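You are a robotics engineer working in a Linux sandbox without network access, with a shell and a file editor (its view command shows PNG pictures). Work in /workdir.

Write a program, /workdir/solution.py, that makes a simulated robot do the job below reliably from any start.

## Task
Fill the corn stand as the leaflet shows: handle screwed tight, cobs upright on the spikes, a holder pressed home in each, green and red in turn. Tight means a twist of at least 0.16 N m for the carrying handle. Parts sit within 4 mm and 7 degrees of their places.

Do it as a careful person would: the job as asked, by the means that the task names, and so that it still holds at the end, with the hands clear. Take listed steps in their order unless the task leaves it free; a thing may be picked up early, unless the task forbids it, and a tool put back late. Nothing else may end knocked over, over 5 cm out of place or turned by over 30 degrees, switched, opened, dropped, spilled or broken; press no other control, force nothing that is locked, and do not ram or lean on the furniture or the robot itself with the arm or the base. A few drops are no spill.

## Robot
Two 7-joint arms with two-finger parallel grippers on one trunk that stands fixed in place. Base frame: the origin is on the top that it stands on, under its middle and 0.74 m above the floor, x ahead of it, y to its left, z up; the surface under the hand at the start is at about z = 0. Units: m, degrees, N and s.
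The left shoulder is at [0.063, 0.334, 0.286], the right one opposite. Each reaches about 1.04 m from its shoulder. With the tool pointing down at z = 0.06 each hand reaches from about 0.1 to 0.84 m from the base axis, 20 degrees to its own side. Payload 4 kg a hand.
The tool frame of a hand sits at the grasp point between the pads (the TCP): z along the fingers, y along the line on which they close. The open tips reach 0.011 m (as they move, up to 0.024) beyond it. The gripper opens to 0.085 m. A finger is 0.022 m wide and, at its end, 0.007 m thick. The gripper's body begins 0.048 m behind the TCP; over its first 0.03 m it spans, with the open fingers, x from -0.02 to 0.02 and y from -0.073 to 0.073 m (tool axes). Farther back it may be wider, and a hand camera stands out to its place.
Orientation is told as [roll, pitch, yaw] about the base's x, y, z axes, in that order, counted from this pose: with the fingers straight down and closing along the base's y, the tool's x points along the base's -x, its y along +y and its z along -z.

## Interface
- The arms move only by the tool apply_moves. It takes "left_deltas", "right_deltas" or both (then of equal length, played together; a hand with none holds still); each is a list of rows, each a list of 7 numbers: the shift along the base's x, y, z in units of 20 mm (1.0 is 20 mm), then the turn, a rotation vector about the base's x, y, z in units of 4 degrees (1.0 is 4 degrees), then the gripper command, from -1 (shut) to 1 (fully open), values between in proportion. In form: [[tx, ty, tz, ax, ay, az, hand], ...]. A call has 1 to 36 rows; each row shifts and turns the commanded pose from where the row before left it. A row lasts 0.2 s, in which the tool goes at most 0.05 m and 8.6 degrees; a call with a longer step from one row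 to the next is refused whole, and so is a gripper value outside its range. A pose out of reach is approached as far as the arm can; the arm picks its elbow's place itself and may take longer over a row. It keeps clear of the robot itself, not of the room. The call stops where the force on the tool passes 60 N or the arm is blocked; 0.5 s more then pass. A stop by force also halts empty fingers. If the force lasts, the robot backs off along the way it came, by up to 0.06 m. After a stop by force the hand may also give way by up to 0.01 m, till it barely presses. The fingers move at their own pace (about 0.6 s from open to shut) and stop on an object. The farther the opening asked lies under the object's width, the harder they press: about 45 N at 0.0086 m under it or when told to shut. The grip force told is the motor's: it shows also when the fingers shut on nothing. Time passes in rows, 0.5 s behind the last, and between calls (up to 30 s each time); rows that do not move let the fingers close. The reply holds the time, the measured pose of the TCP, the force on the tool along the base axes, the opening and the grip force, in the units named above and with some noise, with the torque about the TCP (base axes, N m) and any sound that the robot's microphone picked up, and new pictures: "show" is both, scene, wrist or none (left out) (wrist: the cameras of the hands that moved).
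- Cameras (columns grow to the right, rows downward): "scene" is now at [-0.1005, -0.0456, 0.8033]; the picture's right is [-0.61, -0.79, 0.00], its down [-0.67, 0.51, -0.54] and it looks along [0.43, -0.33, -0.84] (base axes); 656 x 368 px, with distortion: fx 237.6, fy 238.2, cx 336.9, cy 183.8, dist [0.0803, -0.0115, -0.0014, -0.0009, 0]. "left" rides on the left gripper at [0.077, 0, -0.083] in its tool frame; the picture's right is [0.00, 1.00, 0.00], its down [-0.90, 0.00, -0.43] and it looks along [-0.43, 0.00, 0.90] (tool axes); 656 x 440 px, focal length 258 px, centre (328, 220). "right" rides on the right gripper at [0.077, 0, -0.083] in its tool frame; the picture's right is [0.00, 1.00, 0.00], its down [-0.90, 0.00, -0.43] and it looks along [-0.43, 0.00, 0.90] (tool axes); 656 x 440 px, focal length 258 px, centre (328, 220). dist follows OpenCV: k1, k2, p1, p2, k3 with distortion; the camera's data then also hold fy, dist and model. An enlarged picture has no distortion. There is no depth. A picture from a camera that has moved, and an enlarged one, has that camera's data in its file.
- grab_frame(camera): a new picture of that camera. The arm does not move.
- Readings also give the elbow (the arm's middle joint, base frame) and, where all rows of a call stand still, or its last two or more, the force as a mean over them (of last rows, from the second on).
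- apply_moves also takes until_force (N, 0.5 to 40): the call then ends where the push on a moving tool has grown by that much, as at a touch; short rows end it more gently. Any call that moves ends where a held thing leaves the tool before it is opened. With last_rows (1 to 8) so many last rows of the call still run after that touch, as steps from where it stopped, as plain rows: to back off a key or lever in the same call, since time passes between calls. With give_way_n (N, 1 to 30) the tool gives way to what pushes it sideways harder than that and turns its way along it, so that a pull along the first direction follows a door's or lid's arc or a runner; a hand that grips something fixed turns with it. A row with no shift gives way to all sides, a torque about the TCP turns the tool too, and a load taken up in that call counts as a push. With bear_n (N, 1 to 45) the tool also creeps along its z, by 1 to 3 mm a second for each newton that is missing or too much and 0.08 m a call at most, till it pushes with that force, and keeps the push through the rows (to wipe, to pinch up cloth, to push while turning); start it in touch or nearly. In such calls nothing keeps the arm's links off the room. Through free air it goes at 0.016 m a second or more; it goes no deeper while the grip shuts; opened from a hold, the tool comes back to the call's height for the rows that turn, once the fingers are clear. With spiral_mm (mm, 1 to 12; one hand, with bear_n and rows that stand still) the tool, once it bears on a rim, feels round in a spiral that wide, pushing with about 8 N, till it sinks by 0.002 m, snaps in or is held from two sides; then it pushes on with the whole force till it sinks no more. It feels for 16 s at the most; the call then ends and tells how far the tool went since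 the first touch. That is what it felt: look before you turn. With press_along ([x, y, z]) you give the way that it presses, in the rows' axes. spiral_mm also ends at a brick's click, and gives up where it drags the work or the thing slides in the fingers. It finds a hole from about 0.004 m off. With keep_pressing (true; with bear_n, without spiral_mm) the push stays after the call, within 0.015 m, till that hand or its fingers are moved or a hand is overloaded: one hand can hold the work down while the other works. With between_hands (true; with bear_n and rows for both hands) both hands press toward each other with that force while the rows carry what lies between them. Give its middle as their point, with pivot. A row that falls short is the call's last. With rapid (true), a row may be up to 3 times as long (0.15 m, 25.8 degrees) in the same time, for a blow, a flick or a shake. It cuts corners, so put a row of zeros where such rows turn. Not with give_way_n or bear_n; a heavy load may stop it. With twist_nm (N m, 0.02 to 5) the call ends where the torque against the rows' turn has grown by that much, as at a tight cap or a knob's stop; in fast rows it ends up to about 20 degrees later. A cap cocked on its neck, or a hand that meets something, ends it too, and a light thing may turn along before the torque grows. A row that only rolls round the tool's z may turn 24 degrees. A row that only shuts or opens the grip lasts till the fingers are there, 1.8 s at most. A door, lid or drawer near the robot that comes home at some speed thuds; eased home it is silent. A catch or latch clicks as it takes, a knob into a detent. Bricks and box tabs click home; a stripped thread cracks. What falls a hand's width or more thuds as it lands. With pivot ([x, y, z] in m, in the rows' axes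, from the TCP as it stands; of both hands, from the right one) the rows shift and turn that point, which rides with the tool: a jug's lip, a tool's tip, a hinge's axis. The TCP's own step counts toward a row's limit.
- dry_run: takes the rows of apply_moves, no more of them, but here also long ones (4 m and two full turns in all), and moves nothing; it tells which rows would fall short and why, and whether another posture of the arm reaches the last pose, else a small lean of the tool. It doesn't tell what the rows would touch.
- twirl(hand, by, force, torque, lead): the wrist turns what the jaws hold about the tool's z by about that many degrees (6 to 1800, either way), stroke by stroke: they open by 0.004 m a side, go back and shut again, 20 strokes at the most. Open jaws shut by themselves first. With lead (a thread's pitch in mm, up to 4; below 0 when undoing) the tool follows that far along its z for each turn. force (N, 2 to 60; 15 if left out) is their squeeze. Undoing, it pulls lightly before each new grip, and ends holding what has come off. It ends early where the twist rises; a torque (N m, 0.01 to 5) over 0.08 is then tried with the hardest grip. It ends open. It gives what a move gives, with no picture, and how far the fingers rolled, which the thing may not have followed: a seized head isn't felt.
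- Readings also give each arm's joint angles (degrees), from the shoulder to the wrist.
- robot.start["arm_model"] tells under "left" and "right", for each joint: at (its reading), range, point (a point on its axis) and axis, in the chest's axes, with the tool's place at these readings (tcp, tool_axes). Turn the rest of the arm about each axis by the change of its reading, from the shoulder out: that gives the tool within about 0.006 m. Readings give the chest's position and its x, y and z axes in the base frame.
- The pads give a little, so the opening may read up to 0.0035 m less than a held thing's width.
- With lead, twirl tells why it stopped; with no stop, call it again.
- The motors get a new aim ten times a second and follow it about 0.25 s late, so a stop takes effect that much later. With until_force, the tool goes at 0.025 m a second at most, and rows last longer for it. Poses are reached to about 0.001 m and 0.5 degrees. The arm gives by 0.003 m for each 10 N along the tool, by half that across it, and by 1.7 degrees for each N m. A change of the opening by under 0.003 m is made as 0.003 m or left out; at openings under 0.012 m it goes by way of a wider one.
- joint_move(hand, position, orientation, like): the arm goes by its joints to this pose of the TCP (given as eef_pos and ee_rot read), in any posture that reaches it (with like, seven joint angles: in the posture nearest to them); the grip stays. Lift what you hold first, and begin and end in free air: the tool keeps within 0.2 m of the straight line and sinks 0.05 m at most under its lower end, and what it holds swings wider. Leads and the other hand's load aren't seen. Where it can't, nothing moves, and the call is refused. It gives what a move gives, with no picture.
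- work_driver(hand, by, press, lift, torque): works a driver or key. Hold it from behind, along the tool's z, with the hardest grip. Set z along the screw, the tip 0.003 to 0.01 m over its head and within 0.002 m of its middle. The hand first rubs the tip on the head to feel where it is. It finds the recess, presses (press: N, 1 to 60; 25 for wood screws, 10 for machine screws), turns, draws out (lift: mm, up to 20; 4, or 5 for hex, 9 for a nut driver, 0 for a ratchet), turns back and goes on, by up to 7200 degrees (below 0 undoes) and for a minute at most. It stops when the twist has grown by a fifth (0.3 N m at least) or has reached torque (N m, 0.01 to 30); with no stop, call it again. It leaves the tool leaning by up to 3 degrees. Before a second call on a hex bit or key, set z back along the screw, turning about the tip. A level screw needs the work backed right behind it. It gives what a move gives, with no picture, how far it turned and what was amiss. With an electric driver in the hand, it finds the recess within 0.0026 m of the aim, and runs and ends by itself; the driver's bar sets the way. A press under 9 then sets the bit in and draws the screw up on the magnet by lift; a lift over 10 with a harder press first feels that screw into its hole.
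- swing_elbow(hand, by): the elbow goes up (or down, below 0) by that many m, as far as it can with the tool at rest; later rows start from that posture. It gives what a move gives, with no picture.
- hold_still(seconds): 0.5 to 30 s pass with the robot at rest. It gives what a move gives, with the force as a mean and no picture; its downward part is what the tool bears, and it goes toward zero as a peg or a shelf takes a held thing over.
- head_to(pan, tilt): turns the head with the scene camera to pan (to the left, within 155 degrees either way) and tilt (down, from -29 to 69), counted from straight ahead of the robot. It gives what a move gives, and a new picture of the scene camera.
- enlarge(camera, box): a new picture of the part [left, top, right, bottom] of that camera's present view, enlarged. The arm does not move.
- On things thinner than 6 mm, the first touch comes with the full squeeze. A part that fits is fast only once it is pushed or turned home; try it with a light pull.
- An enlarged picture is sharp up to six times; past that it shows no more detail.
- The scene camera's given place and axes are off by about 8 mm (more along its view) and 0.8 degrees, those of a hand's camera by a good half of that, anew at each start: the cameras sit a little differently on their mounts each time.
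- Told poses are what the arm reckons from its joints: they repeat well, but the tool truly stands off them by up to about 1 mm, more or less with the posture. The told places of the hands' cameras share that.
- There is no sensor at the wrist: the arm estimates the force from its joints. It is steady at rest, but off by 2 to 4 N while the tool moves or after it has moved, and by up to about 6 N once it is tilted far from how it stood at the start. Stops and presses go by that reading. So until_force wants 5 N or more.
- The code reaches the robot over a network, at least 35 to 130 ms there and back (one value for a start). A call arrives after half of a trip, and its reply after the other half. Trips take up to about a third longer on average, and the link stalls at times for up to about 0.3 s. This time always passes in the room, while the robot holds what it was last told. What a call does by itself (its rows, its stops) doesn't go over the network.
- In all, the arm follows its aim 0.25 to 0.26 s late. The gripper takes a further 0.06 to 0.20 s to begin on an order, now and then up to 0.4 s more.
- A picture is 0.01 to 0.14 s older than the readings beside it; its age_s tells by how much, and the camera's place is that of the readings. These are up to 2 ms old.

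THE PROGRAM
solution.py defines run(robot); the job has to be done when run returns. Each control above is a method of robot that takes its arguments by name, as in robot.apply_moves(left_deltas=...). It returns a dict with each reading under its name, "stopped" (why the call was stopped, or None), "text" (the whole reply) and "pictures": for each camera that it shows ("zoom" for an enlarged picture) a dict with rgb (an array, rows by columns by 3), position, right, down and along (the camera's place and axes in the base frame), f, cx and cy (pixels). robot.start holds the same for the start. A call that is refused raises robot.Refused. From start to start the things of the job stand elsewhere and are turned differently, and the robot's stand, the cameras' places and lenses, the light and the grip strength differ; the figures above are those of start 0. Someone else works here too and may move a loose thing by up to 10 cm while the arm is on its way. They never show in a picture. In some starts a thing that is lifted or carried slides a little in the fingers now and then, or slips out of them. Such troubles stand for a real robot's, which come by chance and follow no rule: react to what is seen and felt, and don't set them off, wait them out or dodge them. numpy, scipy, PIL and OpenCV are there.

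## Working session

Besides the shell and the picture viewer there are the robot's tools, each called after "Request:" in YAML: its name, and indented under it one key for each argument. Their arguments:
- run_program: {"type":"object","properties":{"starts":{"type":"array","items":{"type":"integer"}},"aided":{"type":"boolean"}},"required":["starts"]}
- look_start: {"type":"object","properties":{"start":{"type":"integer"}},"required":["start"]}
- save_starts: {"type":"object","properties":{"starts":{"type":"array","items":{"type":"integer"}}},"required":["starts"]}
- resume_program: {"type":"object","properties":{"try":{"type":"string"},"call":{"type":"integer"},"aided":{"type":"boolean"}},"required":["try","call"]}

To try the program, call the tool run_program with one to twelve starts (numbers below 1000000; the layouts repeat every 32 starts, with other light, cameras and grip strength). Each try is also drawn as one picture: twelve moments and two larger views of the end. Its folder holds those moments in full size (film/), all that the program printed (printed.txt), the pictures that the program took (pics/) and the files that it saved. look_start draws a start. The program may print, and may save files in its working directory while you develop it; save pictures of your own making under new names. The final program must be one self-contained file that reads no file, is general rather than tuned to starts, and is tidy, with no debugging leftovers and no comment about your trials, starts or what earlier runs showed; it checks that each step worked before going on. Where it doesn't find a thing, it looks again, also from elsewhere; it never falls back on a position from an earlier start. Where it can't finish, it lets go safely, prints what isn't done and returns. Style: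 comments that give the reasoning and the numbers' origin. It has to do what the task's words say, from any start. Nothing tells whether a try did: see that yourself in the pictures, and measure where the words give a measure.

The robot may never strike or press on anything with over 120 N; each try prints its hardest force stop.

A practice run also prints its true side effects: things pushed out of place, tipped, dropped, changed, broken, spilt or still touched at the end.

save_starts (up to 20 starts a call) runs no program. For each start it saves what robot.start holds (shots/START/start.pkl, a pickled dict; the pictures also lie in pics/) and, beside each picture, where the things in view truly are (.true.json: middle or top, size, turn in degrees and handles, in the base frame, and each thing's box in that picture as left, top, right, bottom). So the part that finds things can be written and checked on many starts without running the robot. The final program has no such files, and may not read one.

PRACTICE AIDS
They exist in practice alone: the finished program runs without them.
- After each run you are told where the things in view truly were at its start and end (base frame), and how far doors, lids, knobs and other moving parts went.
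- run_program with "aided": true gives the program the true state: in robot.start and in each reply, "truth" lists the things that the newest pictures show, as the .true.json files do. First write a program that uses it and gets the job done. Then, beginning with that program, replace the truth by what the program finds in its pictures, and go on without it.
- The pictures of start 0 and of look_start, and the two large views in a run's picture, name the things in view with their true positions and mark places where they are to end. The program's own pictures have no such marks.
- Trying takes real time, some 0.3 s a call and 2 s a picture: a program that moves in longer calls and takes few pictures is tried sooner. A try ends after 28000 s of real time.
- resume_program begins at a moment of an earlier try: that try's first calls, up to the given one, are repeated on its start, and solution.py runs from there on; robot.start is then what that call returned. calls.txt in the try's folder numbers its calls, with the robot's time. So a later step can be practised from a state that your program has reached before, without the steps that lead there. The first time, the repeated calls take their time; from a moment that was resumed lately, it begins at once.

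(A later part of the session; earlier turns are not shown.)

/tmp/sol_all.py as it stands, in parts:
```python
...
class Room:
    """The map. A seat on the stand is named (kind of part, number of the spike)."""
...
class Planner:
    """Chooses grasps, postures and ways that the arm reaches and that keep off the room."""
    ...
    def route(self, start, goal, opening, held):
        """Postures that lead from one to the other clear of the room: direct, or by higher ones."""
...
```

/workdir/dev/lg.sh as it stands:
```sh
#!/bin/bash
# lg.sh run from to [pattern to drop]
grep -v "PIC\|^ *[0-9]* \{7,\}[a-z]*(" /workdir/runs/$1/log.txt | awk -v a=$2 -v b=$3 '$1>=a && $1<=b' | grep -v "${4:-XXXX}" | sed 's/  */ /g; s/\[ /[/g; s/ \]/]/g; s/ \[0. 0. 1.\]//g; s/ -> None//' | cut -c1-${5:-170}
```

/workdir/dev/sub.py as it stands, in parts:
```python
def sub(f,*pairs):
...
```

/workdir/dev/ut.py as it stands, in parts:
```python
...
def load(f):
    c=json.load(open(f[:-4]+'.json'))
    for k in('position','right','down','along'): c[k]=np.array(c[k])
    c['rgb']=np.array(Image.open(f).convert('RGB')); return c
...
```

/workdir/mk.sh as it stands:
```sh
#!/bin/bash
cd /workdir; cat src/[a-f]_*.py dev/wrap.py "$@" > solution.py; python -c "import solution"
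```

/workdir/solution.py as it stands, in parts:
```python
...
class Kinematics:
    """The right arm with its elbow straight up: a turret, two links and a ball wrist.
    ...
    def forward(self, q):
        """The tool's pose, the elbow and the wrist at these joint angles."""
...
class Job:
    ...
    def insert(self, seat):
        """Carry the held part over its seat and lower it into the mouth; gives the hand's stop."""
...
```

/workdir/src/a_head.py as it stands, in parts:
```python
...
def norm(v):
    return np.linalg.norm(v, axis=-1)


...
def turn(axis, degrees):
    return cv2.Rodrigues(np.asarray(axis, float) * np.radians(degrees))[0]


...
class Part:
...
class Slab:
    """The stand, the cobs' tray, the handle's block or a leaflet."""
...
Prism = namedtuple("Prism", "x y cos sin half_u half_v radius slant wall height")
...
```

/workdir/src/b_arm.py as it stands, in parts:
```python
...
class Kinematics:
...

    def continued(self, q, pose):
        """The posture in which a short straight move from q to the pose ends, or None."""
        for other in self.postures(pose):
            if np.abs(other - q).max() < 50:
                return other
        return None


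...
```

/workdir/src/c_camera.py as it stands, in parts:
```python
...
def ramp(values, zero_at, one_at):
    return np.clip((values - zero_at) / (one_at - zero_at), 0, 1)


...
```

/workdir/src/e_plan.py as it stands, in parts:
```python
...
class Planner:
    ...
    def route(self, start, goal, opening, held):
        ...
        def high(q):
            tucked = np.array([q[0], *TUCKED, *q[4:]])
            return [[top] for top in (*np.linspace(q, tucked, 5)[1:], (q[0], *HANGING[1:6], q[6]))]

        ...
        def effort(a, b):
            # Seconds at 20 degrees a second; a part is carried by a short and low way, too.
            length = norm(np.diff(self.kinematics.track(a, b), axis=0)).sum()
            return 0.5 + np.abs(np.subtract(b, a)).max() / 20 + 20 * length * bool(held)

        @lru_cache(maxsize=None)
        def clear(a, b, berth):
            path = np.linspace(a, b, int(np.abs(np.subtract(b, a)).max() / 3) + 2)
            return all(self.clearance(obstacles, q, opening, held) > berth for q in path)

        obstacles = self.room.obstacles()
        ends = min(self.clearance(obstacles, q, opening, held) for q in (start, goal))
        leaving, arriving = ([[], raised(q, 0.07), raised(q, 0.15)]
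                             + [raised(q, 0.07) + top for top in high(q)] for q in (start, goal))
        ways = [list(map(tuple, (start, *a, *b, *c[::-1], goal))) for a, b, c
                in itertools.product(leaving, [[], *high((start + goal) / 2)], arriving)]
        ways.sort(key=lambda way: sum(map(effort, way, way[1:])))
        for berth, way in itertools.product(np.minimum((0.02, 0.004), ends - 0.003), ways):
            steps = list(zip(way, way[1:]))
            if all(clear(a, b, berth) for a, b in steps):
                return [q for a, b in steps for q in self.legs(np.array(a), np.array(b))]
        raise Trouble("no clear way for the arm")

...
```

```bash
cd /workdir; cat dev/rl.py | head -60; grep -n "^ *[0-9]*" runs/036_start1023/calls.txt | awk 'NR<3'; grep -n "144[0-9]\.\|145[0-9]\." runs/036_start1023/calls.txt | cut -c1-260; cat > /tmp/a.py <<'E'
import sys; sys.path.insert(0,'/workdir')
from solution import *
import pickle
L=pickle.load(open('runs/036_start1023/log.pkl','rb'))
st=pickle.load(open('shots/1023/start.pkl','rb'))
K=Kinematics(st)
e=[x for x in L if x['call']<1500][-1]
for x in L:
    if x['tag']=='look_again': e=x if abs(x['tool'][0,3]-.4988)<.003 else e
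print(e['call'],np.array(e['scenery']).round(3))
for q in ([-66,15,4,110,-5,14,-55],[-74,0,2,121,15,-2,-41],[-80,-14,0,132,51,-17,-43],[-59,-1,1,123,11,-2,-35],[-56,7,9,125,9,-4,-33]):
    print(K.forward(np.array(q,float))[0][:3,3])
E
python /tmp/a.py
```

```text
from lib import *
NM={'handle':'carrying handle','cob':'corn cob','green':'green corn holder','red':'red corn holder','stand':'corn stand'}
def err(p,T):
    c=(p.top+p.nose)/2 if isinstance(p,Part) else p.middle
    return min((c-t['centre'] for t in T or [] if t['name']==NM[p.kind]),key=norm,default=np.full(3,np.nan))
def draw(v,things,z=1,col=(0,255,255),im=None):
    if im is None: im=cv2.resize(v.rgb,None,fx=z,fy=z,interpolation=cv2.INTER_CUBIC)
    for t in things:
        if (t.middle-v.eye)@v.pose[:3,2]<.03: continue
        for e in edges(v,t):
            p=(v.project(outline(v,e[1])[0])+.5)*z-.5
            for q in p: cv2.circle(im,tuple(np.clip(q*8,-9999,99999).round().astype(int).tolist()),10,col,-1,cv2.LINE_AA,3)
    return im
MOUNT={}
def recal(run):
    Z=list(rviews(run,['calibrate_camera'])); st=next(rviews(run,['inspect_stand'])).room.stand
    MOUNT[run],st,res=calibrate(Z,st); print(run,'recal',MOUNT[run][:3,3]*1000,st.middle,res*1000)
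def rviews(run,tags=None):
    d=glob.glob(f'/workdir/runs/{run}')[0]
    L=pickle.load(open(d+'/log.pkl','rb'))
    fs=[f for f in sorted(glob.glob(d+'/pics/*.png'),key=lambda f:int(f.split('/')[-1].split('_')[0])) if '/000_' not in f]
    for l,f in zip(L,fs[-len(L):]):
        if tags and l['tag'] not in tags: continue
        cam=Camera(); cam.mount,cam.gains=MOUNT.get(run,L[-1]['mount']),L[-1]['gains']
        v=view(f,l['opening'],cam); v.tool=l['tool']; v.tag=l['tag']; v.truth=l['truth']; v.log=l; v.file=f; v.run=d.split('/')[-1]
        R=Room(np.array([.06,-.33,.286])); R.scenery=[Prism(*(p if len(p)==10 else np.insert(p,8,np.inf))) for p in l['scenery']]; R.filled=l['filled']; R.far_end=.52; R.slabs={k:Slab(k,p) for k,p in l['slabs'].items()}; R.loose=[Part(**p) for p in l['loose']]
        v.room=R; v.part=l['held'] and Part(**l['held']).moved(v.tool)
        yield v
def runs(pat): return [d.split('/')[-1] for d in sorted(glob.glob('/workdir/runs/'+pat))]
def central(v,things): return min(things,key=lambda p:norm(v.project(p.middle)-[328,220]))
1:1 0.8 s apply_moves
2:2 4.6 s apply_moves
637:637 1440.4 s apply_moves
638:638 1441.6 s apply_moves
639:639 1443.8 s apply_moves
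640:640 1447.7 s joint_move
641:641 1450.3 s joint_move
642:642 1451.6 s joint_move
643:643 1453.0 s apply_moves
644:644 1456.3 s joint_move
645:645 1459.0 s joint_moveTraceback (most recent call last):
  File "/tmp/a.py", line 2, in <module>
    from solution import *
  File "/workdir/solution.py", line 2094, in <module>
    _rng=np.random.default_rng(int(os.getcwd().split('start')[-1])); _mode=[None]; _cnt={}
                               ~~~^^^^^^^^^^^^^^^^^^^^^^^^^^^^^^^^
ValueError: invalid literal for int() with base 10: '/workdir'
```

View /workdir/runs/036_start1023/film.png

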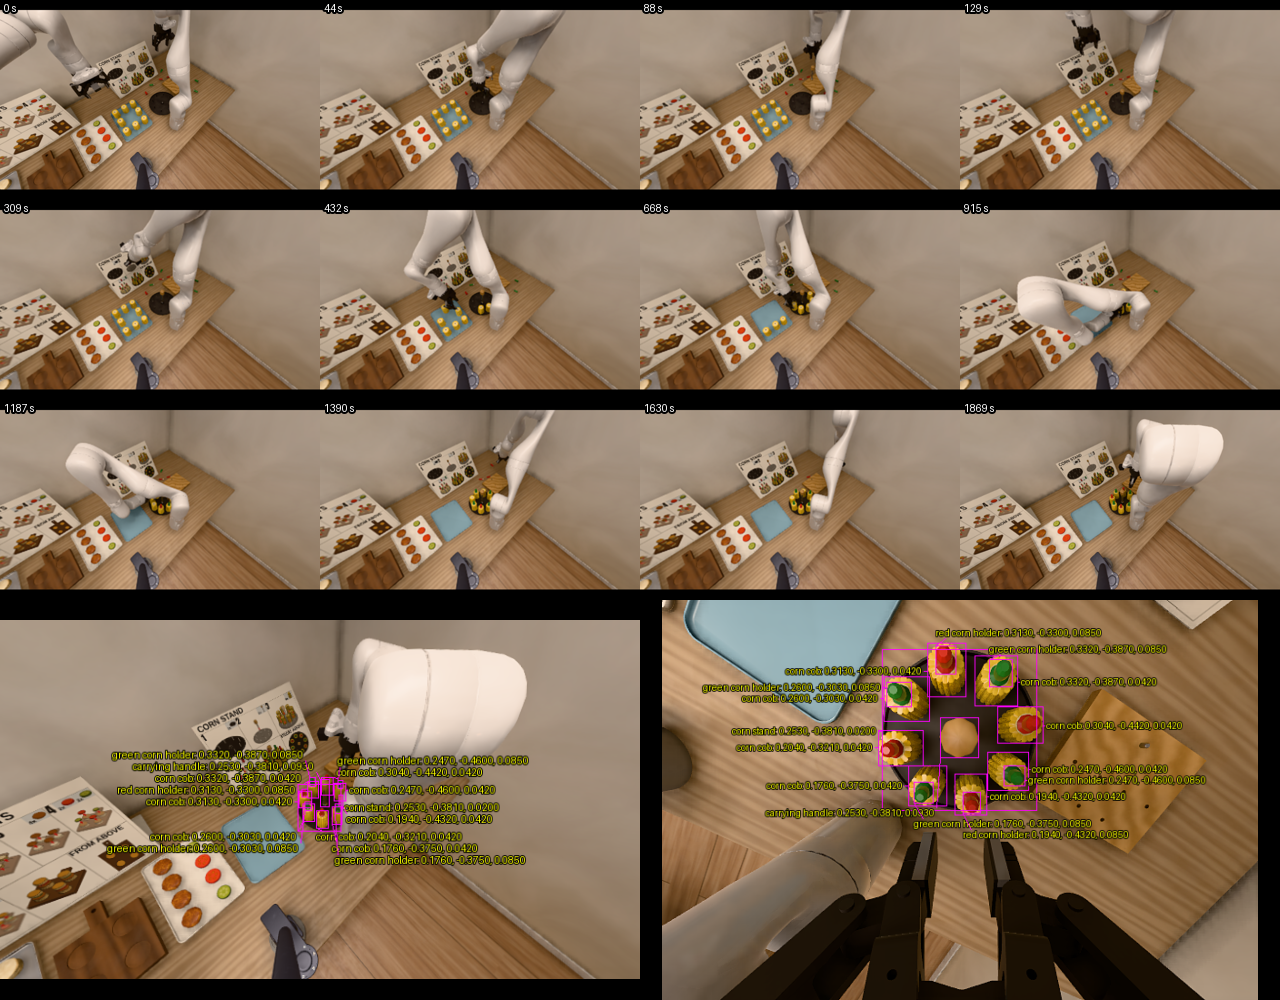

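```bash
cd /workdir; ./mk.sh; python /tmp/a.py
```

```text
681 [[ 0.06  -0.33   1.     0.     0.     0.     0.06   0.       inf  0.34 ]
 [ 0.06   0.33   1.     0.     0.     0.     0.1    0.       inf  0.8  ]
 [-0.08   0.     1.     0.     0.     0.     0.08   0.       inf  0.9  ]
 [ 1.74   0.     1.     0.     1.     3.     0.     0.       inf  2.   ]
 [ 0.    -1.937  1.     0.     3.     1.     0.     0.       inf  2.   ]
 [ 0.721 -0.37   1.     0.     0.2    0.21   0.005  0.577    inf  0.28 ]
 [ 0.721  1.14   1.     0.     0.2    1.     0.     0.577    inf  0.28 ]]
[ 0.262  -0.8627  0.2788]
[ 0.1933 -0.8533  0.3943]
[ 0.2097 -0.7746  0.4578]
[ 0.3253 -0.7856  0.385 ]
[ 0.2872 -0.8073  0.3031]
```

```bash
cd /workdir; cat > /tmp/b.py <<'E'
import numpy as np,glob,pickle
def w(q):
    r=np.radians(q); return np.degrees(np.hypot(np.sin(r[...,5]),np.sin(r[...,1])*np.cos(r[...,4])))
R=[]
for f in sorted(glob.glob('/workdir/runs/03[2-6]*/jm.pkl')):
    for q0,like,q1,dt,e in pickle.load(open(f,'rb')):
        P=np.linspace(q0,like,100); W=w(P); k=W.argmin()
        R.append((W.min(),q1 is None,0 if q1 is None else np.abs(q1-like).max(),e,f.split('/')[-2],P[k].round(0),k,q0[5]*like[5]<0))
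print(len(R),'cross',sum(r[7] for r in R),'refused',sum(r[1] for r in R))
for lo,hi in ((0,1),(1,2),(2,3),(3,5),(5,8),(8,12),(12,20),(20,99)):
    S=[r for r in R if lo<=r[0]<hi]; print(lo,hi,len(S),'cross',sum(r[7] for r in S),'refused',sum(r[1] for r in S),'odd',sum(r[2]>12 for r in S),'e>3mm',sum(r[3]>.003 for r in S), 'emax %.0f'%(1000*max(r[3] for r in S)))
for r in R:
    if r[1] or r[3]>.005: print('%.1f'%r[0],r[1],'%.0f'%r[2],'%.0f'%(r[3]*1000),*r[4:])
E
python /tmp/b.py | head -70
```

```text
9240 cross 854 refused 266
0 1 245 cross 230 refused 78 odd 7 e>3mm 8 emax 9
1 2 188 cross 144 refused 45 odd 1 e>3mm 4 emax 133
2 3 137 cross 115 refused 33 odd 0 e>3mm 1 emax 3
3 5 204 cross 132 refused 48 odd 3 e>3mm 0 emax 1
5 8 241 cross 103 refused 22 odd 3 e>3mm 1 emax 120
8 12 260 cross 58 refused 20 odd 0 e>3mm 0 emax 1
12 20 347 cross 54 refused 10 odd 2 e>3mm 1 emax 109
20 99 7618 cross 18 refused 10 odd 104 e>3mm 6 emax 169
0.3 True 0 0 032_start67 [-81.  16.   1. 132. -89.   0. -27.] 49 True
9.0 True 0 0 032_start67 [-94.  17.   3. 115.  58.  -1. -15.] 11 True
8.9 True 0 0 032_start67 [-95.  17.   2. 115.  58.  -1. -16.] 22 True
1.1 True 0 0 032_start68 [ 12.   8.   0. 127.  82.  -0. -86.] 2 True
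1.1 True 0 0 032_start68 [ 12.   8.   0. 127.  82.  -0. -86.] 4 True
1.2 True 0 0 032_start68 [-30.  21.   1. 114. -87.  -0. -34.] 68 True
2.6 True 0 0 032_start68 [-68.  13.   1. 121.  78.  -0.  10.] 4 True
1.6 True 0 0 032_start68 [ 27.  -8.  -0. 132. -79.  -0.  17.] 28 True
22.0 False 12 117 032_start68 [-78.  22.   0. 122.  39. -14. -29.] 0 False
1.3 True 0 0 032_start68 [-49.  -9.   1. 130.  81.  -0.   8.] 22 True
4.3 True 0 0 032_start68 [-65.  14.   1. 119.  72.  -1.   7.] 10 True
0.8 True 0 0 032_start68 [-64.  23.   0. 128.  92.   0.  24.] 62 True
3.5 True 0 0 032_start73 [-23.   9.   1. 119. -68.  -1. -50.] 76 True
0.4 True 0 0 032_start73 [-20.  -0.   3. 127. -59.  -0.  21.] 3 True
0.2 True 0 0 032_start73 [-20.  -0.   3. 127. -59.   0.  21.] 5 True
4.9 True 0 0 032_start73 [-97.  44.   0.  99.  83.  -2.  -1.] 19 True
5.3 True 0 0 032_start73 [-97.  44.   1.  99.  83.  -2.  -0.] 39 True
7.4 True 0 0 032_start73 [-79.  33.   1. 118.  77.  -2.  55.] 25 True
7.4 True 0 0 032_start73 [-79.  33.   1. 118.  77.  -2.  55.] 50 True
0.7 True 0 0 032_start74 [-38.  13.   1. 127.  93.   0. -84.] 96 True
2.8 True 0 0 032_start74 [-36.  13.   5. 127.  94.  -3. -82.] 0 False
3.6 True 0 0 032_start74 [-40.  22.   0. 110.  81.  -1.  21.] 72 True
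3.7 True 0 0 032_start74 [-39.  22.   0. 110.  80.  -1.  21.] 44 True
4.8 True 0 0 032_start74 [-26.   7.  -0. 115. -52.  -2.  26.] 74 True
4.0 True 0 0 032_start74 [-83.   5.   0. 125.  46.  -1. -27.] 80 True
4.0 True 0 0 032_start74 [-82.   5.   1. 125.  46.  -1. -27.] 61 True
66.0 True 0 0 032_start74 [-139.   52.    2.  133.  140.  -79.    5.] 0 False
68.2 True 0 0 032_start74 [-148.   64.    3.  136.  139.  -78.   15.] 0 False
0.4 True 0 0 032_start74 [-54.  -8.   0. 127. -87.   0. -27.] 78 True
1.0 True 0 0 032_start74 [-51.   3.  -1. 119. -67.   0.  -3.] 3 True
2.6 True 0 0 032_start74 [-80.   9.  -0. 114.  75.  -1.  50.] 66 True
4.0 True 0 0 032_start75 [-89. -10.   1. 132.  69.  -2. -11.] 15 True
1.5 True 0 0 032_start75 [  6.  16.   1. 121.  96.   0.  53.] 26 True
2.3 True 0 0 032_start75 [-23.  -6.   0. 130. -67.  -0.  21.] 16 True
2.3 True 0 0 032_start75 [-23.  -6.   0. 130. -68.  -1.  21.] 33 True
2.5 True 0 0 032_start76 [ 41.  27.  -1. 110. -85.  -1. -47.] 39 True
0.1 True 0 0 032_start76 [-36.  15.  -0. 122.  90.  -0.  24.] 81 True
2.2 True 0 0 032_start76 [ 18. -11.   1. 132. -78.  -1. -22.] 10 True
1.3 True 0 0 032_start76 [-10.  -7.   0. 126. -80.  -0. -16.] 78 True
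10.2 True 0 0 032_start76 [-44.  29.   2. 110.  71.  -4.  43.] 71 True
11.0 True 0 0 032_start76 [-44.  29.   3. 110.  69.  -4.  44.] 43 True
6.5 True 0 0 032_start76 [-51.  20.   1. 132.  71.  -2.  25.] 67 True
11.2 True 0 0 032_start76 [-81.  15.  -0. 126. -40.   1. -68.] 34 True
7.7 True 0 0 032_start77 [-104.   18.    2.  117.   65.   -1.  -15.] 31 True
1.6 True 0 0 032_start77 [-24.   5.  -4. 124. -70.  -0.  13.] 20 True
18.7 True 0 0 032_start77 [-63.  43.  -0. 103.  64.  -7.  60.] 78 True
11.0 True 0 0 032_start77 [-35.  29.   0. 112. -68.  -4. -50.] 73 True
3.2 True 0 0 032_start77 [-23.   5.  -4. 122. -53.   0.  37.] 12 True
3.2 True 0 0 032_start77 [-23.   5.  -3. 122. -53.   1.  37.] 23 True
3.0 True 0 0 032_start77 [-17.   7.  -2. 121. -65.   0.  27.] 16 True
3.0 True 0 0 032_start77 [-17.   7.  -1. 121. -66.   0.  27.] 33 True
51.4 False 42 169 032_start78 [ -6.  17.  -0. 124.   8.  58.  16.] 0 False
66.3 True 0 0 032_start78 [-74.  52.   0.  78. -40.  99. 146.] 99 False
0.3 False 12 9 032_start78 [-22.   0.   0. 126. -53.  -0.  21.] 92 True
3.3 True 0 0 032_start78 [-26.  -1.  -6. 127. -44.  -3.   9.] 0 False
3.3 True 0 0 032_start78 [-26.  -1.  -6. 127. -44.  -3.   9.] 0 False
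3.8 True 0 0 032_start78 [-26.   9.  -4. 121. -64.   0.   8.] 29 True
3.2 True 0 0 032_start79 [-25.  24.   0. 122.  82.  -1.  23.] 76 True
2.3 True 0 0 032_start79 [  1.   3.   0. 125. -52.  -1.  24.] 76 True
13.8 True 0 0 032_start79 [-76.  34.  -0. 121.  69.  -8.   3.] 13 False
0.4 True 0 0 032_start79 [ -8.  -1.  -8. 126. -52.  -0.   4.] 0 FalseTraceback (most recent call last):
  File "/tmp/b.py", line 13, in <module>
    if r[1] or r[3]>.005: print('%.1f'%r[0],r[1],'%.0f'%r[2],'%.0f'%(r[3]*1000),*r[4:])
                          ~~~~~^^^^^^^^^^^^^^^^^^^^^^^^^^^^^^^^^^^^^^^^^^^^^^^^^^^^^^^^
BrokenPipeError: [Errno 32] Broken pipe
```

```bash
cd /workdir; python /tmp/b.py | grep -v "^[0-9.]* True" | tail -n +10; grep -h -B1 "STOP" runs/03[2-6]*/log.txt | grep -v "row's line\|left the tool\|^--" | grep -B1 STOP | sed 's/  */ /g' | cut -c1-230 | head -50; grep -l "passed its limit\|blocked" runs/0[23]*/log.txt
```

```text
22.0 False 12 117 032_start68 [-78.  22.   0. 122.  39. -14. -29.] 0 False
51.4 False 42 169 032_start78 [ -6.  17.  -0. 124.   8.  58.  16.] 0 False
0.3 False 12 9 032_start78 [-22.   0.   0. 126. -53.  -0.  21.] 92 True
6.0 False 32 120 033_start84 [-85.  12.   1. 120.  63.   2. -15.] 99 False
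19.9 False 46 109 034_start69 [-85.  34.  -5.  82. -82. -20. -20.] 99 False
54.6 False 2 11 035_start69 [-68.  48.   2.  61.  38.  48. -67.] 0 False
59.9 False 1 10 035_start69 [-69.  69.   0.  38.  39.  49. -68.] 99 False
0.2 False 9 6 036_start1008 [-18.   3.  -0. 123. -87.  -0. -19.] 68 True
1.5 False 11 13 036_start1023 [-74.   1.   0. 121.  25.  -1. -51.] 96 True
1.5 False 40 133 036_start1023 [-74.   0.   2. 121.  15.  -2. -41.] 0 False
0.6 False 6 6 036_start93 [-46.   4.   1. 120. -81.  -0.  -7.] 69 True
1.0 False 2 5 036_start93 [-37.   3.  -0. 121. -74.  -0.  -4.] 71 True
 126 twirl chest axes: [[1.0, 0.0, 0.0], [0.0, 1.0, 0.0], [0.0, 0.0, 1.0]] | head pan, tilt: [-43.9, 52.3] | fingers rolled: 720.0 | strokes: 5
 177 STOP twirl the twist at the wrist rose to the torque asked for
--
 142 twirl chest axes: [[1.0, 0.0, 0.0], [0.0, 1.0, 0.0], [0.0, 0.0, 1.0]] | head pan, tilt: [-35.2, 53.7] | fingers rolled: 720.0 | strokes: 5
 193 STOP twirl the twist at the wrist rose to the torque asked for
--
 101 twirl chest axes: [[1.0, 0.0, 0.0], [0.0, 1.0, 0.0], [0.0, 0.0, 1.0]] | head pan, tilt: [-63.6, 57.4] | fingers rolled: 720.0 | strokes: 5
 153 STOP twirl the twist at the wrist rose to the torque asked for
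 143 twirl chest axes: [[1.0, 0.0, 0.0], [0.0, 1.0, 0.0], [0.0, 0.0, 1.0]] | head pan, tilt: [-60.4, 55.6] | fingers rolled: 720.0 | strokes: 5
 194 STOP twirl the twist at the wrist rose to the torque asked for
 109 twirl chest axes: [[1.0, 0.0, 0.0], [0.0, 1.0, 0.0], [0.0, 0.0, 1.0]] | head pan, tilt: [-36.1, 53.9] | fingers rolled: 720.0 | strokes: 5
 160 STOP twirl the twist at the wrist rose to the torque asked for
 127 twirl chest axes: [[1.0, 0.0, 0.0], [0.0, 1.0, 0.0], [0.0, 0.0, 1.0]] | head pan, tilt: [-35.0, 47.5] | fingers rolled: 720.0 | strokes: 5
 178 STOP twirl the twist at the wrist rose to the torque asked for
 125 twirl chest axes: [[1.0, 0.0, 0.0], [0.0, 1.0, 0.0], [0.0, 0.0, 1.0]] | head pan, tilt: [-44.0, 44.1] | fingers rolled: 720.0 | strokes: 5
 176 STOP twirl the twist at the wrist rose to the torque asked for
 123 twirl chest axes: [[1.0, 0.0, 0.0], [0.0, 1.0, 0.0], [0.0, 0.0, 1.0]] | head pan, tilt: [-59.2, 44.9] | fingers rolled: 720.0 | strokes: 5
 176 STOP twirl the twist at the wrist rose to the torque asked for
--
 153 press [1] -> None at [ 310.4 -370.1 162.2] F [0. 0. 4.] op 31.5
 153 STOP twirl the grip shut on nothing
 153 twirl head pan, tilt: [-36.3, 50.7] | fingers rolled: 140.0 | strokes: 2 | stopped: the grip shut on nothing
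 175 STOP twirl the jaws are shut, and hold nothing
 175 twirl head pan, tilt: [-36.3, 50.7] | fingers rolled: 0.0 | strokes: 0 | stopped: the jaws are shut, and hold nothing
 177 STOP twirl the jaws are shut, and hold nothing
 177 twirl head pan, tilt: [-36.3, 50.7] | fingers rolled: 0.0 | strokes: 0 | stopped: the jaws are shut, and hold nothing
 179 STOP twirl the jaws are shut, and hold nothing
 179 twirl head pan, tilt: [-36.3, 50.7] | fingers rolled: 0.0 | strokes: 0 | stopped: the jaws are shut, and hold nothing
 181 STOP twirl the jaws are shut, and hold nothing
 810 twirl chest axes: [[1.0, 0.0, 0.0], [0.0, 1.0, 0.0], [0.0, 0.0, 1.0]] | head pan, tilt: [-36.3, 50.7] | fingers rolled: 720.0 | strokes: 5
 871 STOP twirl the twist at the wrist rose to the torque asked for
 102 twirl chest axes: [[1.0, 0.0, 0.0], [0.0, 1.0, 0.0], [0.0, 0.0, 1.0]] | head pan, tilt: [-49.3, 61.0] | fingers rolled: 720.0 | strokes: 5
 153 STOP twirl the twist at the wrist rose to the torque asked for
 124 twirl chest axes: [[1.0, 0.0, 0.0], [0.0, 1.0, 0.0], [0.0, 0.0, 1.0]] | head pan, tilt: [-50.4, 63.1] | fingers rolled: 720.0 | strokes: 5
 175 STOP twirl the twist at the wrist rose to the torque asked for
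 126 twirl chest axes: [[1.0, 0.0, 0.0], [0.0, 1.0, 0.0], [0.0, 0.0, 1.0]] | head pan, tilt: [-43.3, 64.2] | fingers rolled: 720.0 | strokes: 5
 176 STOP twirl the twist at the wrist rose to the torque asked for
 220 twirl chest axes: [[1.0, 0.0, 0.0], [0.0, 1.0, 0.0], [0.0, 0.0, 1.0]] | head pan, tilt: [-46.6, 56.9] | fingers rolled: 720.0 | strokes: 5
 271 STOP twirl the twist at the wrist rose to the torque asked for
 119 twirl chest axes: [[1.0, 0.0, 0.0], [0.0, 1.0, 0.0], [0.0, 0.0, 1.0]] | head pan, tilt: [-47.7, 59.7] | fingers rolled: 720.0 | strokes: 6
 180 STOP twirl the twist at the wrist rose to the torque asked for
--
 254 twirl chest axes: [[1.0, 0.0, 0.0], [0.0, 1.0, 0.0], [0.0, 0.0, 1.0]] | head pan, tilt: [-45.0, 54.9] | fingers rolled: 720.0 | strokes: 5
 306 STOP twirl the twist at the wrist rose to the torque asked for
 128 twirl chest axes: [[1.0, 0.0, 0.0], [0.0, 1.0, 0.0], [0.0, 0.0, 1.0]] | head pan, tilt: [-29.8, 54.4] | fingers rolled: 720.0 | strokes: 5
 179 STOP twirl the twist at the wrist rose to the torque asked for
--
 300 twirl chest axes: [[1.0, 0.0, 0.0], [0.0, 1.0, 0.0], [0.0, 0.0, 1.0]] | head pan, tilt: [-46.3, 53.8] | fingers rolled: 720.0 | strokes: 6
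 362 STOP twirl the twist at the wrist rose to the torque asked for
--
runs/034_start66/log.txt
runs/036_start1023/log.txt
```

```bash
cd /workdir; cat dev/t_route.py | head -40; cat dev/lib.py | head -40; cat dev/sub.py; grep -B6 -A2 "passed its limit\|blocked" runs/034_start66/log.txt | grep -v PIC| sed 's/  */ /g' | cut -c1-200 | head -14; python - <<'E'
import pickle
st=pickle.load(open('/workdir/shots/1023/start.pkl','rb')); print(st['arm_model']['right']['range'])
E
```

```text
import sys; sys.path.insert(0,'/workdir/dev')
from t_plan import *
_r=Planner.route
def route(s,a,b,op,held):
    try: return _r(s,a,b,op,held)
    except Trouble:
        ob=s.room.obstacles()
        print(' FAIL',a.round().astype(int),b.round().astype(int),K.forward(a)[0][:3,3].round(2),K.forward(b)[0][:3,3].round(2),held and held.kind,'ends',[round(float(s.clearance(ob,q,op,held)),3) for q in (a,b)])
        for q in (a,b):
            up=K.continued(q,shifted(K.forward(q)[0],.1*UP)); top=np.array([q[0],0,0,90,*q[4:]]); path=np.linspace(q if up is None else up,top,30)
            g=np.array([[s.clearance(o[None],x,op,held) for o in ob] for x in path]); i,j=np.unravel_index(g.argmin(),g.shape); print('    ',up is not None,'min %.3f at %d'%(g.min(),i),ob[j].round(2))
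        raise
Planner.route=route
Pool(2).map(one,[int(a) for a in sys.argv[1:]],1)
import sys,glob,pickle,json,time; sys.path.insert(0,'/workdir/dev')
from ut import load,mont
import numpy as np
np.set_printoptions(precision=4,suppress=True,linewidth=170)
_src=''.join(open(f).read() for f in sorted(glob.glob('/workdir/src/*.py')))
open('/tmp/sol_all.py','w').write(_src); sys.path.insert(0,'/tmp')
from sol_all import *
_a=np.radians(25.46)
CAM=make_pose(np.array([[0,1,0],[-np.cos(_a),0,-np.sin(_a)],[-np.sin(_a),0,np.cos(_a)]]).T,[0.0772,0.0004,-0.0832])
import os; AUG=[float(os.environ.get('AUG',0))]
def view(f,opening=0.085,cam=None):
    c=load(f)
    if AUG[0]:
        ref=np.median(cv2.imread(f.rsplit('/',1)[0]+'/000_right.png')[:250,:,1]); c['rgb']=np.uint8(np.clip(c['rgb']*(AUG[0]/ref),0,255))
    v=View(cam or Camera(),c,np.eye(4),opening); v.tool=v.told@np.linalg.inv(CAM); v.rgb=c['rgb']; return v
SV=[0,1,3,4,5,8,11,12,13,17,19,30]
def survey(s,run='012'):
    cam=Camera()
    V=[view(f,cam=cam) for f in sorted(glob.glob(f'/workdir/runs/{run}_start{s}/pics/*_right.png'))[1:7]]
    G=np.dstack([*np.meshgrid(np.arange(-.05,.6,.01),np.arange(-.9,-.3,.01),indexing='ij')]); G=np.dstack([G,0*G[...,0]])
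    L=np.log([sample(v.colour,v.project(G)) for v in V]).reshape(-1,3); w=np.nanmedian(L-L[:,1:2],0)
    cam.gains=np.exp([.19,0,-.29]-w)
    for v in V: v.forget()
    return V
def truth(s,run='012'):
    d=[]
    for T in pickle.load(open(f'/workdir/runs/{run}_start{s}/truth.pkl','rb')):
        for t in T or []:
            if not any(u['name']==t['name'] and norm(np.array(u.get('centre',u.get('top')))-t.get('centre',t.get('top')))<.005 for u in d): d.append(t)
    return d
def sub(f,*pairs):
    f='/workdir/src/'+f if '/' not in f else f
    s=open(f).read()
    for a,b in pairs:
        if isinstance(a,tuple):
            i=s.index(a[0]); j=s.index(a[1],i) if a[1] else len(s); s=s[:i]+b+s[j:]
        else:
            assert s.count(a)==1,(s.count(a),a)
            s=s.replace(a,b)
    open(f,'w').write(s)
 657 travel Stop([ 141.4 -125. 30.5] z[ 0.05 -0.3 -0.95] cam45 op45 c9.2) -> None
 663 lower [ 141.4 -125. 30.5] -> -0.0001 at [ 141.7 -124.9 30.4] F [ 1. -2. -4.] op 44.4
 664 seize green([ 138.7 -118.3 10.8] [ 0.108 -0.987 -0.122] m0.00) plan_shifting -> (Part(kind='green', foot=array([ 0.1405, -0.1188, 0.0108]), axis=array([ 0.1137, -0.986 , -0.1219]), match=np.float
 [ 0.6954, -0.6543, -0.2973, -0.125 ],
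 [-0.1826, 0.2393, -0.9536, 0.0305],
 [ 0. , 0. , 0. , 1. ]]), opening=np.float64(0.04458678115011385), cost=np.float64(9.209046592608312), posture=array([ 77.3222, 19.2622, 0. , 128.9767, 8.5354, 48.4292, -37.6094])))
 664 STOP apply_moves stopped in row 2 (right hand): the force on the tool passed its limit at 60 N (the readings are from after the stop); the commanded pose is now the me
 665 !rise Trouble('stopped in row 2 (right hand): the force on the tool passed its limit at 60 N (the readings are from after the stop); the commanded pose is now the measured one')
 665 !pick Trouble('stopped in row 2 (right hand): the force on the tool passed its limit at 60 N (the readings are from after the stop); the commanded pose is now the measured one')
 665 >back_off
 668 travel Stop([ 141.4 -125. 30.5] z[ 0.05 -0.3 -0.95] cam45 op45 c9.2) -> None
[[-175.0, 175.0], [-126.0, 126.0], [-175.0, 175.0], [2.0, 145.0], [-175.0, 175.0], [-117.0, 117.0], [-175.0, 175.0]]
```

```bash
cd /workdir; rm -rf dev/src_bak_c; cp -r src dev/src_bak_c; cat > dev/t_sing.py <<'E'
import sys; sys.path.insert(0,'/workdir/dev')
from lib import *
from multiprocessing import Pool
K=Kinematics(pickle.load(open('/workdir/shots/1023/start.pkl','rb')))
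def w(q): return np.hypot(q[...,5],q[...,1]*np.cos(np.radians(q[...,4])))
def one(d):
    L=pickle.load(open(d+'/log.pkl','rb')); out=[]
    for a,l in zip(L,L[1:]):
        if a['joints'][5]*l['joints'][5]>0 or 'stand' not in l['slabs']: continue
        R=Room(K.shoulder); R.scenery=[Prism(*(p if len(p)==10 else np.insert(p,8,np.inf))) for p in l['scenery']]; R.filled=l['filled']; R.far_end=.52; R.slabs={k:Slab(k,p) for k,p in l['slabs'].items()}; R.loose=[Part(**p) for p in l['loose']]
        P=Planner(K,R); held=l['held'] and Part(**l['held']); t=time.process_time()
        try: r=[a['joints']]+P.route(a['joints'],l['joints'],l['opening'],held)
        except Trouble: print('fail',d,l['call']); continue
        path=np.vstack([np.linspace(x,y,60) for x,y in zip(r,r[1:])]); T=np.array([K.forward(q)[0][:3,3] for q in path])
        out.append((w(path).min(),norm(np.diff(T,axis=0)).sum(),T[:,2].max(),len(r)-1,sum(np.abs(y-x).max() for x,y in zip(r,r[1:])),time.process_time()-t,bool(held)))
    return out
A=np.array(sum(Pool(2).map(one,sorted(glob.glob('/workdir/runs/032*'))),[]))
print(len(A),'held',A[:,-1].sum()); print('w length top legs deg cpu'); print(np.percentile(A[:,:-1],[0,10,25,50,90,100],axis=0).round(2)); print(A[A[:,-1]>0].mean(0))
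E
python dev/t_sing.py; grep -n "def ramp" -A4 src/*.py
```

```text
194 held 87.0
w length top legs deg cpu
[[  0.1    0.32   0.19   1.    95.8    0.09]
 [  0.5    0.58   0.2    2.   127.16   0.11]
 [  1.21   0.67   0.27   2.   134.33   0.11]
 [  2.4    0.77   0.3    3.   150.6    0.12]
 [ 11.72   1.02   0.4    4.   182.87   0.16]
 [ 33.93   1.23   0.46   7.   255.81   0.41]]
[  6.4689   0.8834   0.309    3.4368 163.7471   0.1512   1.    ]
src/c_camera.py:8:def ramp(values, zero_at, one_at):
src/c_camera.py-9-    return np.clip((values - zero_at) / (one_at - zero_at), 0, 1)
src/c_camera.py-10-
src/c_camera.py-11-
src/c_camera.py-12-def sample(image, pixels):
```

```bash
cd /workdir; python - <<'E'
import sys; sys.path.insert(0,'dev')
from sub import sub
sub('e_plan.py',
("""            return 0.5 + np.abs(np.subtract(b, a)).max() / 20 + 20 * length * bool(held)
""","""            locked = ramp(self.kinematics.freedom(np.linspace(a, b, 90)).min(), 7, 2)
            return 0.5 + np.abs(np.subtract(b, a)).max() / 20 + 20 * (length * bool(held) + locked)
"""),
("""        ways = [list(map(tuple, (start, *a, *b, *c[::-1], goal))) for a, b, c
                in itertools.product(leaving, [[], *high((start + goal) / 2)], arriving)]
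""","""        middle = (start + goal) / 2
        unrolled = middle * [1, 1, 1, 1, 0, 0, 1]       # the safest place to straighten the wrist
        between = [[], *high(middle), [unrolled], *high(unrolled)]
        ways = [list(map(tuple, (start, *a, *b, *c[::-1], goal)))
                for a, b, c in itertools.product(leaving, between, arriving)]
"""))
sub('b_arm.py',("""    def continued(self, q, pose):""",'''    @staticmethod
    def freedom(q):
        """Degrees from the postures in which the arm can't turn the tool every way, and may jerk.

        A straight wrist loses one turn. Swinging the elbow makes up for it, unless the upper arm
        stands straight up or the forearm is rolled by a right angle.
        """
        return np.hypot(q[..., 5], q[..., 1] * np.cos(np.radians(q[..., 4])))

    def continued(self, q, pose):'''))
E
python dev/t_sing.py
```

```text
194 held 87.0
w length top legs deg cpu
[[  6.27   0.32   0.19   1.    95.8    0.14]
 [  6.92   0.63   0.2    2.   127.96   0.15]
 [  7.71   0.73   0.27   2.   140.48   0.16]
 [  8.95   0.85   0.39   3.   182.5    0.17]
 [ 17.02   1.06   0.43   4.   230.67   0.23]
 [ 33.93   1.26   0.47   7.   296.94   0.46]]
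[ 12.7752   0.9219   0.3131   3.4483 193.4788   0.2136   1.    ]
```

```bash
cd /workdir; cat runs/036_start1068/printed.txt | cut -c1-100 | uniq -c; grep -n "INJECT\|found no" runs/036_start1068/log.txt | sed 's/  */ /g' | cut -c1-150 | head -30; echo; dev/lg.sh 036_start94 0 110 "travel" 150 | head -60
```

```text
      1 inject travel cob
      1 Trouble: the cob part slipped out of the fingers
      1 inject travel cob
      4 Trouble: the cob part slipped out of the fingers
      7 Trouble: found no cob part
      1 Trouble: the green part slipped out of the fingers
      1 inject travel red
      1 Trouble: the red part slipped out of the fingers
      1 inject travel green
      1 Trouble: the green part slipped out of the fingers
      1 inject travel green
      1 Trouble: the green part slipped out of the fingers
      1 inject lift green
      1 Trouble: the green part slipped out of the fingers
      1 Done: the handle is tight, and all cobs and holders show in their places.
      1 t 2230 cpu 310 pics 251
143: 316 INJECT travel cob([ 444.1 -124.2 115.9] [-0.001 -0.002 1. ] m0.85)
205: 383 INJECT travel cob([ 533.2 -170.2 135.7] [ 0.001 -0.153 0.988] m0.84)
602: 921 !fetch Trouble('found no cob part')
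603: 921 !fill Trouble('found no cob part')
640: 949 !fetch Trouble('found no cob part')
641: 949 !fill Trouble('found no cob part')
678: 985 !fetch Trouble('found no cob part')
679: 985 !fill Trouble('found no cob part')
716: 1019 !fetch Trouble('found no cob part')
717: 1019 !fill Trouble('found no cob part')
754: 1059 !fetch Trouble('found no cob part')
755: 1059 !fill Trouble('found no cob part')
799: 1120 !fetch Trouble('found no cob part')
800: 1120 !fill Trouble('found no cob part')
837: 1159 !fetch Trouble('found no cob part')
838: 1159 !fill Trouble('found no cob part')
1168: 1722 INJECT travel red([ 323. -734.6 101.4] [-0.962 -0.246 -0.117] m0.82)
1304: 1927 INJECT travel green([ 165.7 -737. 100.9] [-0.071 -0.98 -0.183] m0.78)
1353: 1981 INJECT travel green([ 289. -609.4 107.6] [ 0.014 -0.997 0.074] m0.80)
1408: 2050 INJECT lift green([ 304.6 -592.9 81.5] [ 0.148 -0.982 -0.12 ] m0.72)

 0 >map_room
 56 fit calibrate_camera stand([309.6 -374.8] 0.0 m0.67) d [1.7 2. 5.]
 56 calibrate_camera [6] stand([309.8 -370.1] 0.1 m0.49) [-5.9 -1.9 9.7]
 63 inspect_stand -> view stand([309.8 -370.5] 0.2 m0.73)
 84 examine handle([367.2 -611.7 0.] m0.51) -> handle([367.2 -605.2 0.] m0.26)
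 98 examine handle([674. 116.7 0.] m0.47) -> handle([680.8 119.3 0.] m0.16)
```

```bash
cd /workdir; awk '$1<=150' runs/036_start94/log.txt | grep -v "PIC\|travel" | sed 's/  */ /g' | cut -c1-150 | grep -v "cob(\|green(\|red(" ; echo ------; sed -n '570,603p;838,900p' runs/036_start1068/log.txt | grep -v "PIC\|travel\|green(\|red(" | sed 's/  */ /g' | cut -c1-170; python - <<'E'
import pickle
L=pickle.load(open('/workdir/runs/036_start94/log.pkl','rb'))
for l in L[:6]:
    for t in l['truth']:
        if 'handle' in t['name'] or 'block' in t['name']: print({k:v for k,v in t.items() if k!='box'})
E
```

```text
 0 >map_room
 56 fit calibrate_camera stand([ 309.6 -374.8] 0.0 m0.67) d [1.7 2. 5. ]
 56 calibrate_camera [6] -> None stand([ 309.8 -370.1] 0.1 m0.49) [-5.9 -1.9 9.7]
 63 inspect_stand -> view stand([ 309.8 -370.5] 0.2 m0.73)
 84 examine handle([ 367.2 -611.7 0. ] [0. 0. 1.] m0.51) -> handle([ 367.2 -605.2 0. ] [0. 0. 1.] m0.26)
 98 examine handle([674. 116.7 0. ] [0. 0. 1.] m0.47) -> handle([680.8 119.3 0. ] [0. 0. 1.] m0.16)
 114 examine handle([ 636. -592.3 0. ] [0. 0. 1.] m0.45) -> handle([ 626.7 -596.3 0. ] [0. 0. 1.] m0.23)
 120 examine handle([ 516.7 -836.8 0. ] [0. 0. 1.] m0.43) -> handle([ 528. -849.3 0. ] [0. 0. 1.] m0.11)
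 120 map_room -> None
 120 stand([ 309.8 -370.5] 0.2 m0.73)
 120 tray([ 363.1 -118.8] 3.4 m0.79)
 120 block([ 245.4 -610.4] 180.0 m0.59)
 120 >fill ('handle', 0)
 120 >fetch ('handle', 0)
 120 !fetch Trouble('found no handle part')
 120 !fill Trouble('found no handle part')
 120 >back_off
 128 back_off -> None
 132 inspect_stand -> view stand([ 309.6 -370.4] 0.2 m0.75)
 132 review ('handle', 0) -> [1]
 132 >map_room
------
 882 review ('cob', 1) -> [0]
 882 fill -> None
 882 >fill ('cob', 0)
 882 >fetch ('cob', 0)
 882 >pick cob([ 278.5 -196.3 4. ] [0. 0. 1.] m0.83) plan
 887 look_again cob([ 278.5 -196.3 4. ] [0. 0. 1.] m0.83) -> cob([ 280.2 -196.2 4. ] [0. 0. 1.] m0.90)
 894 lower [ 280.2 -196.2 64.4] -> 0.0000 at [ 280.2 -196.5 64.4] F [0. 1. 0.] op 57.7
 896 seize cob([ 278.5 -196.3 4. ] [0. 0. 1.] m0.83) plan -> (Part(kind='cob', foot=array([ 0.2802, -0.1962, 0.004 ]), axis=array([0., 0., 1.]), match=np.float64(0.895331
 [-0. , -1. , 0. , -0.1962],
 [ 0. , 0. , -1. , 0.0644],
 [ 0. , 0. , 0. , 1. ]]), opening=0.058, cost=np.float64(1.0159259997945695), width=0.042, posture=array([ 31.2616, 7.3967, 0. , 132.2053, 0. , 40.398 , -31.2616])))
 898 rise 0.0900 -> None at [ 279.6 -196.3 154.7] F [-0. 1. -0.] op 41.7
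 898 pick -> None held cob([-0.1 -0. 60.7] [ 0. 0. -1.] m0.90)
 898 fetch -> None
 898 >insert ('cob', 0)
 902 stand_in_place -> True
 909 lower [ 360.2 -373.6 68.7] -> 0.0002 at [ 360.5 -373.8 68.9] F [-0. 0. 0.] op 41.7
 909 insert -> Stop([ 360.2 -373.6 68.7] z[ 0. 0. -1.] cam-40 op52 c0.0)
 913 press [1] -> None at [ 360.6 -373.6 68.6] F [-1. 2. 5.] op 41.7
 917 rise 0.0900 -> None at [ 360.4 -374. 157.4] F [-0. 1. 1.] op 52.4
 921 inspect_stand -> view stand([ 281.9 -373. ] -0.5 m0.54)
 921 review ('cob', 0) -> [0]
 921 fill -> None
 921 >fill ('cob', 7)
 921 >fetch ('cob', 7)
 921 !fetch Trouble('found no cob part')
 921 !fill Trouble('found no cob part')
 1159 !fill Trouble('found no cob part')
 1159 >back_off
 1166 back_off -> None
 1170 inspect_stand -> view stand([ 282.4 -373.2] -0.6 m0.52)
 1170 review ('cob', 7) -> [1]
 1170 >map_room
 1199 inspect_stand -> view stand([ 282.2 -373.1] -0.6 m0.53)
 1220 examine cob([ 493.4 -185.3 22.5] [ 0.822 0.569 -0.035] m0.40) -> cob([ 502.5 -175.1 9.8] [0.421 0.034 0.907] m0.77)
 1220 map_room -> None
 1220 stand([ 282.2 -373.1] -0.6 m0.53)
 1220 tray([ 358.8 -125.8] 1.6 m0.82)
 1220 block([ 314.5 -609. ] 0.0 m0.83)
 1220 cob([ 502.5 -175.1 9.8] [0.421 0.034 0.907] m0.77)
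 1220 >fill ('cob', 7)
 1220 >fetch ('cob', 7)
 1220 >pick cob([ 502.5 -175.1 9.8] [0.421 0.034 0.907] m0.77) plan
 1232 look_again cob([ 502.5 -175.1 9.8] [0.421 0.034 0.907] m0.77) -> cob([ 502. -174.7 9.8] [0.421 0.034 0.907] m0.67)
 1240 lower [ 524.3 -172.9 65.2] -> 0.0000 at [ 524.4 -173.5 65.2] F [-0. 0. 1.] op 58.5
 1242 seize cob([ 502.5 -175.1 9.8] [0.421 0.034 0.907] m0.77) plan -> (Part(kind='cob', foot=array([ 0.502 , -0.1747, 0.0098]), axis=array([0.4206, 0.034 , 0.9066]), mat
 [ 0. , 1. , 0. , -0.1729],
 [ 0. , 0. , -1. , 0.0652],
 [ 0. , 0. , 0. , 1. ]]), opening=0.058, cost=np.float64(5.224941549350877), width=0.042, posture=array([ 18.6816, 32.9497, 0. , 90.7445, 0. , 56.3057, 161.3184])))
 1244 rise 0.0900 -> None at [ 523.9 -173.8 155.7] F [ 1. 2. -1.] op 41.2
 1244 pick -> None held cob([22.4 -0. 55.5] [-0.421 0. -0.907] m0.67)
 1244 fetch -> None
 1244 >insert ('cob', 7)
 1249 JM refused [-12. -14. 3. 132. 72. 5. 148.] [-46. 16. 0. 128. 147. -49. 130.]
 1249 JM refused [-12. -14. 3. 132. 72. 5. 148.] [-30. 1. 0. 130. 111. -22. 137.]
{'name': 'carrying handle', 'centre': [0.37, -0.61, 0.101], 'size': [0.032, 0.032, 0.153], 'yaw': 90.0, 'tilt': 0, 'foot_top_z': [0.024, 0.177]}
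{'name': 'carrying handle', 'centre': [0.37, -0.61, 0.101], 'size': [0.032, 0.032, 0.153], 'yaw': 90.0, 'tilt': 0, 'foot_top_z': [0.024, 0.177]}
{'name': 'carrying handle', 'centre': [0.37, -0.61, 0.101], 'size': [0.032, 0.032, 0.153], 'yaw': 90.0, 'tilt': 0, 'foot_top_z': [0.024, 0.177]}
{'name': 'carrying handle', 'centre': [0.37, -0.61, 0.101], 'size': [0.032, 0.032, 0.153], 'yaw': 90.0, 'tilt': 0, 'foot_top_z': [0.024, 0.177]}
{'name': 'carrying handle', 'centre': [0.37, -0.61, 0.101], 'size': [0.032, 0.032, 0.153], 'yaw': 90.0, 'tilt': 0, 'foot_top_z': [0.024, 0.177]}
{'name': 'carrying handle', 'centre': [0.37, -0.61, 0.101], 'size': [0.032, 0.032, 0.153], 'yaw': 90.0, 'tilt': 0, 'foot_top_z': [0.024, 0.177]}
```

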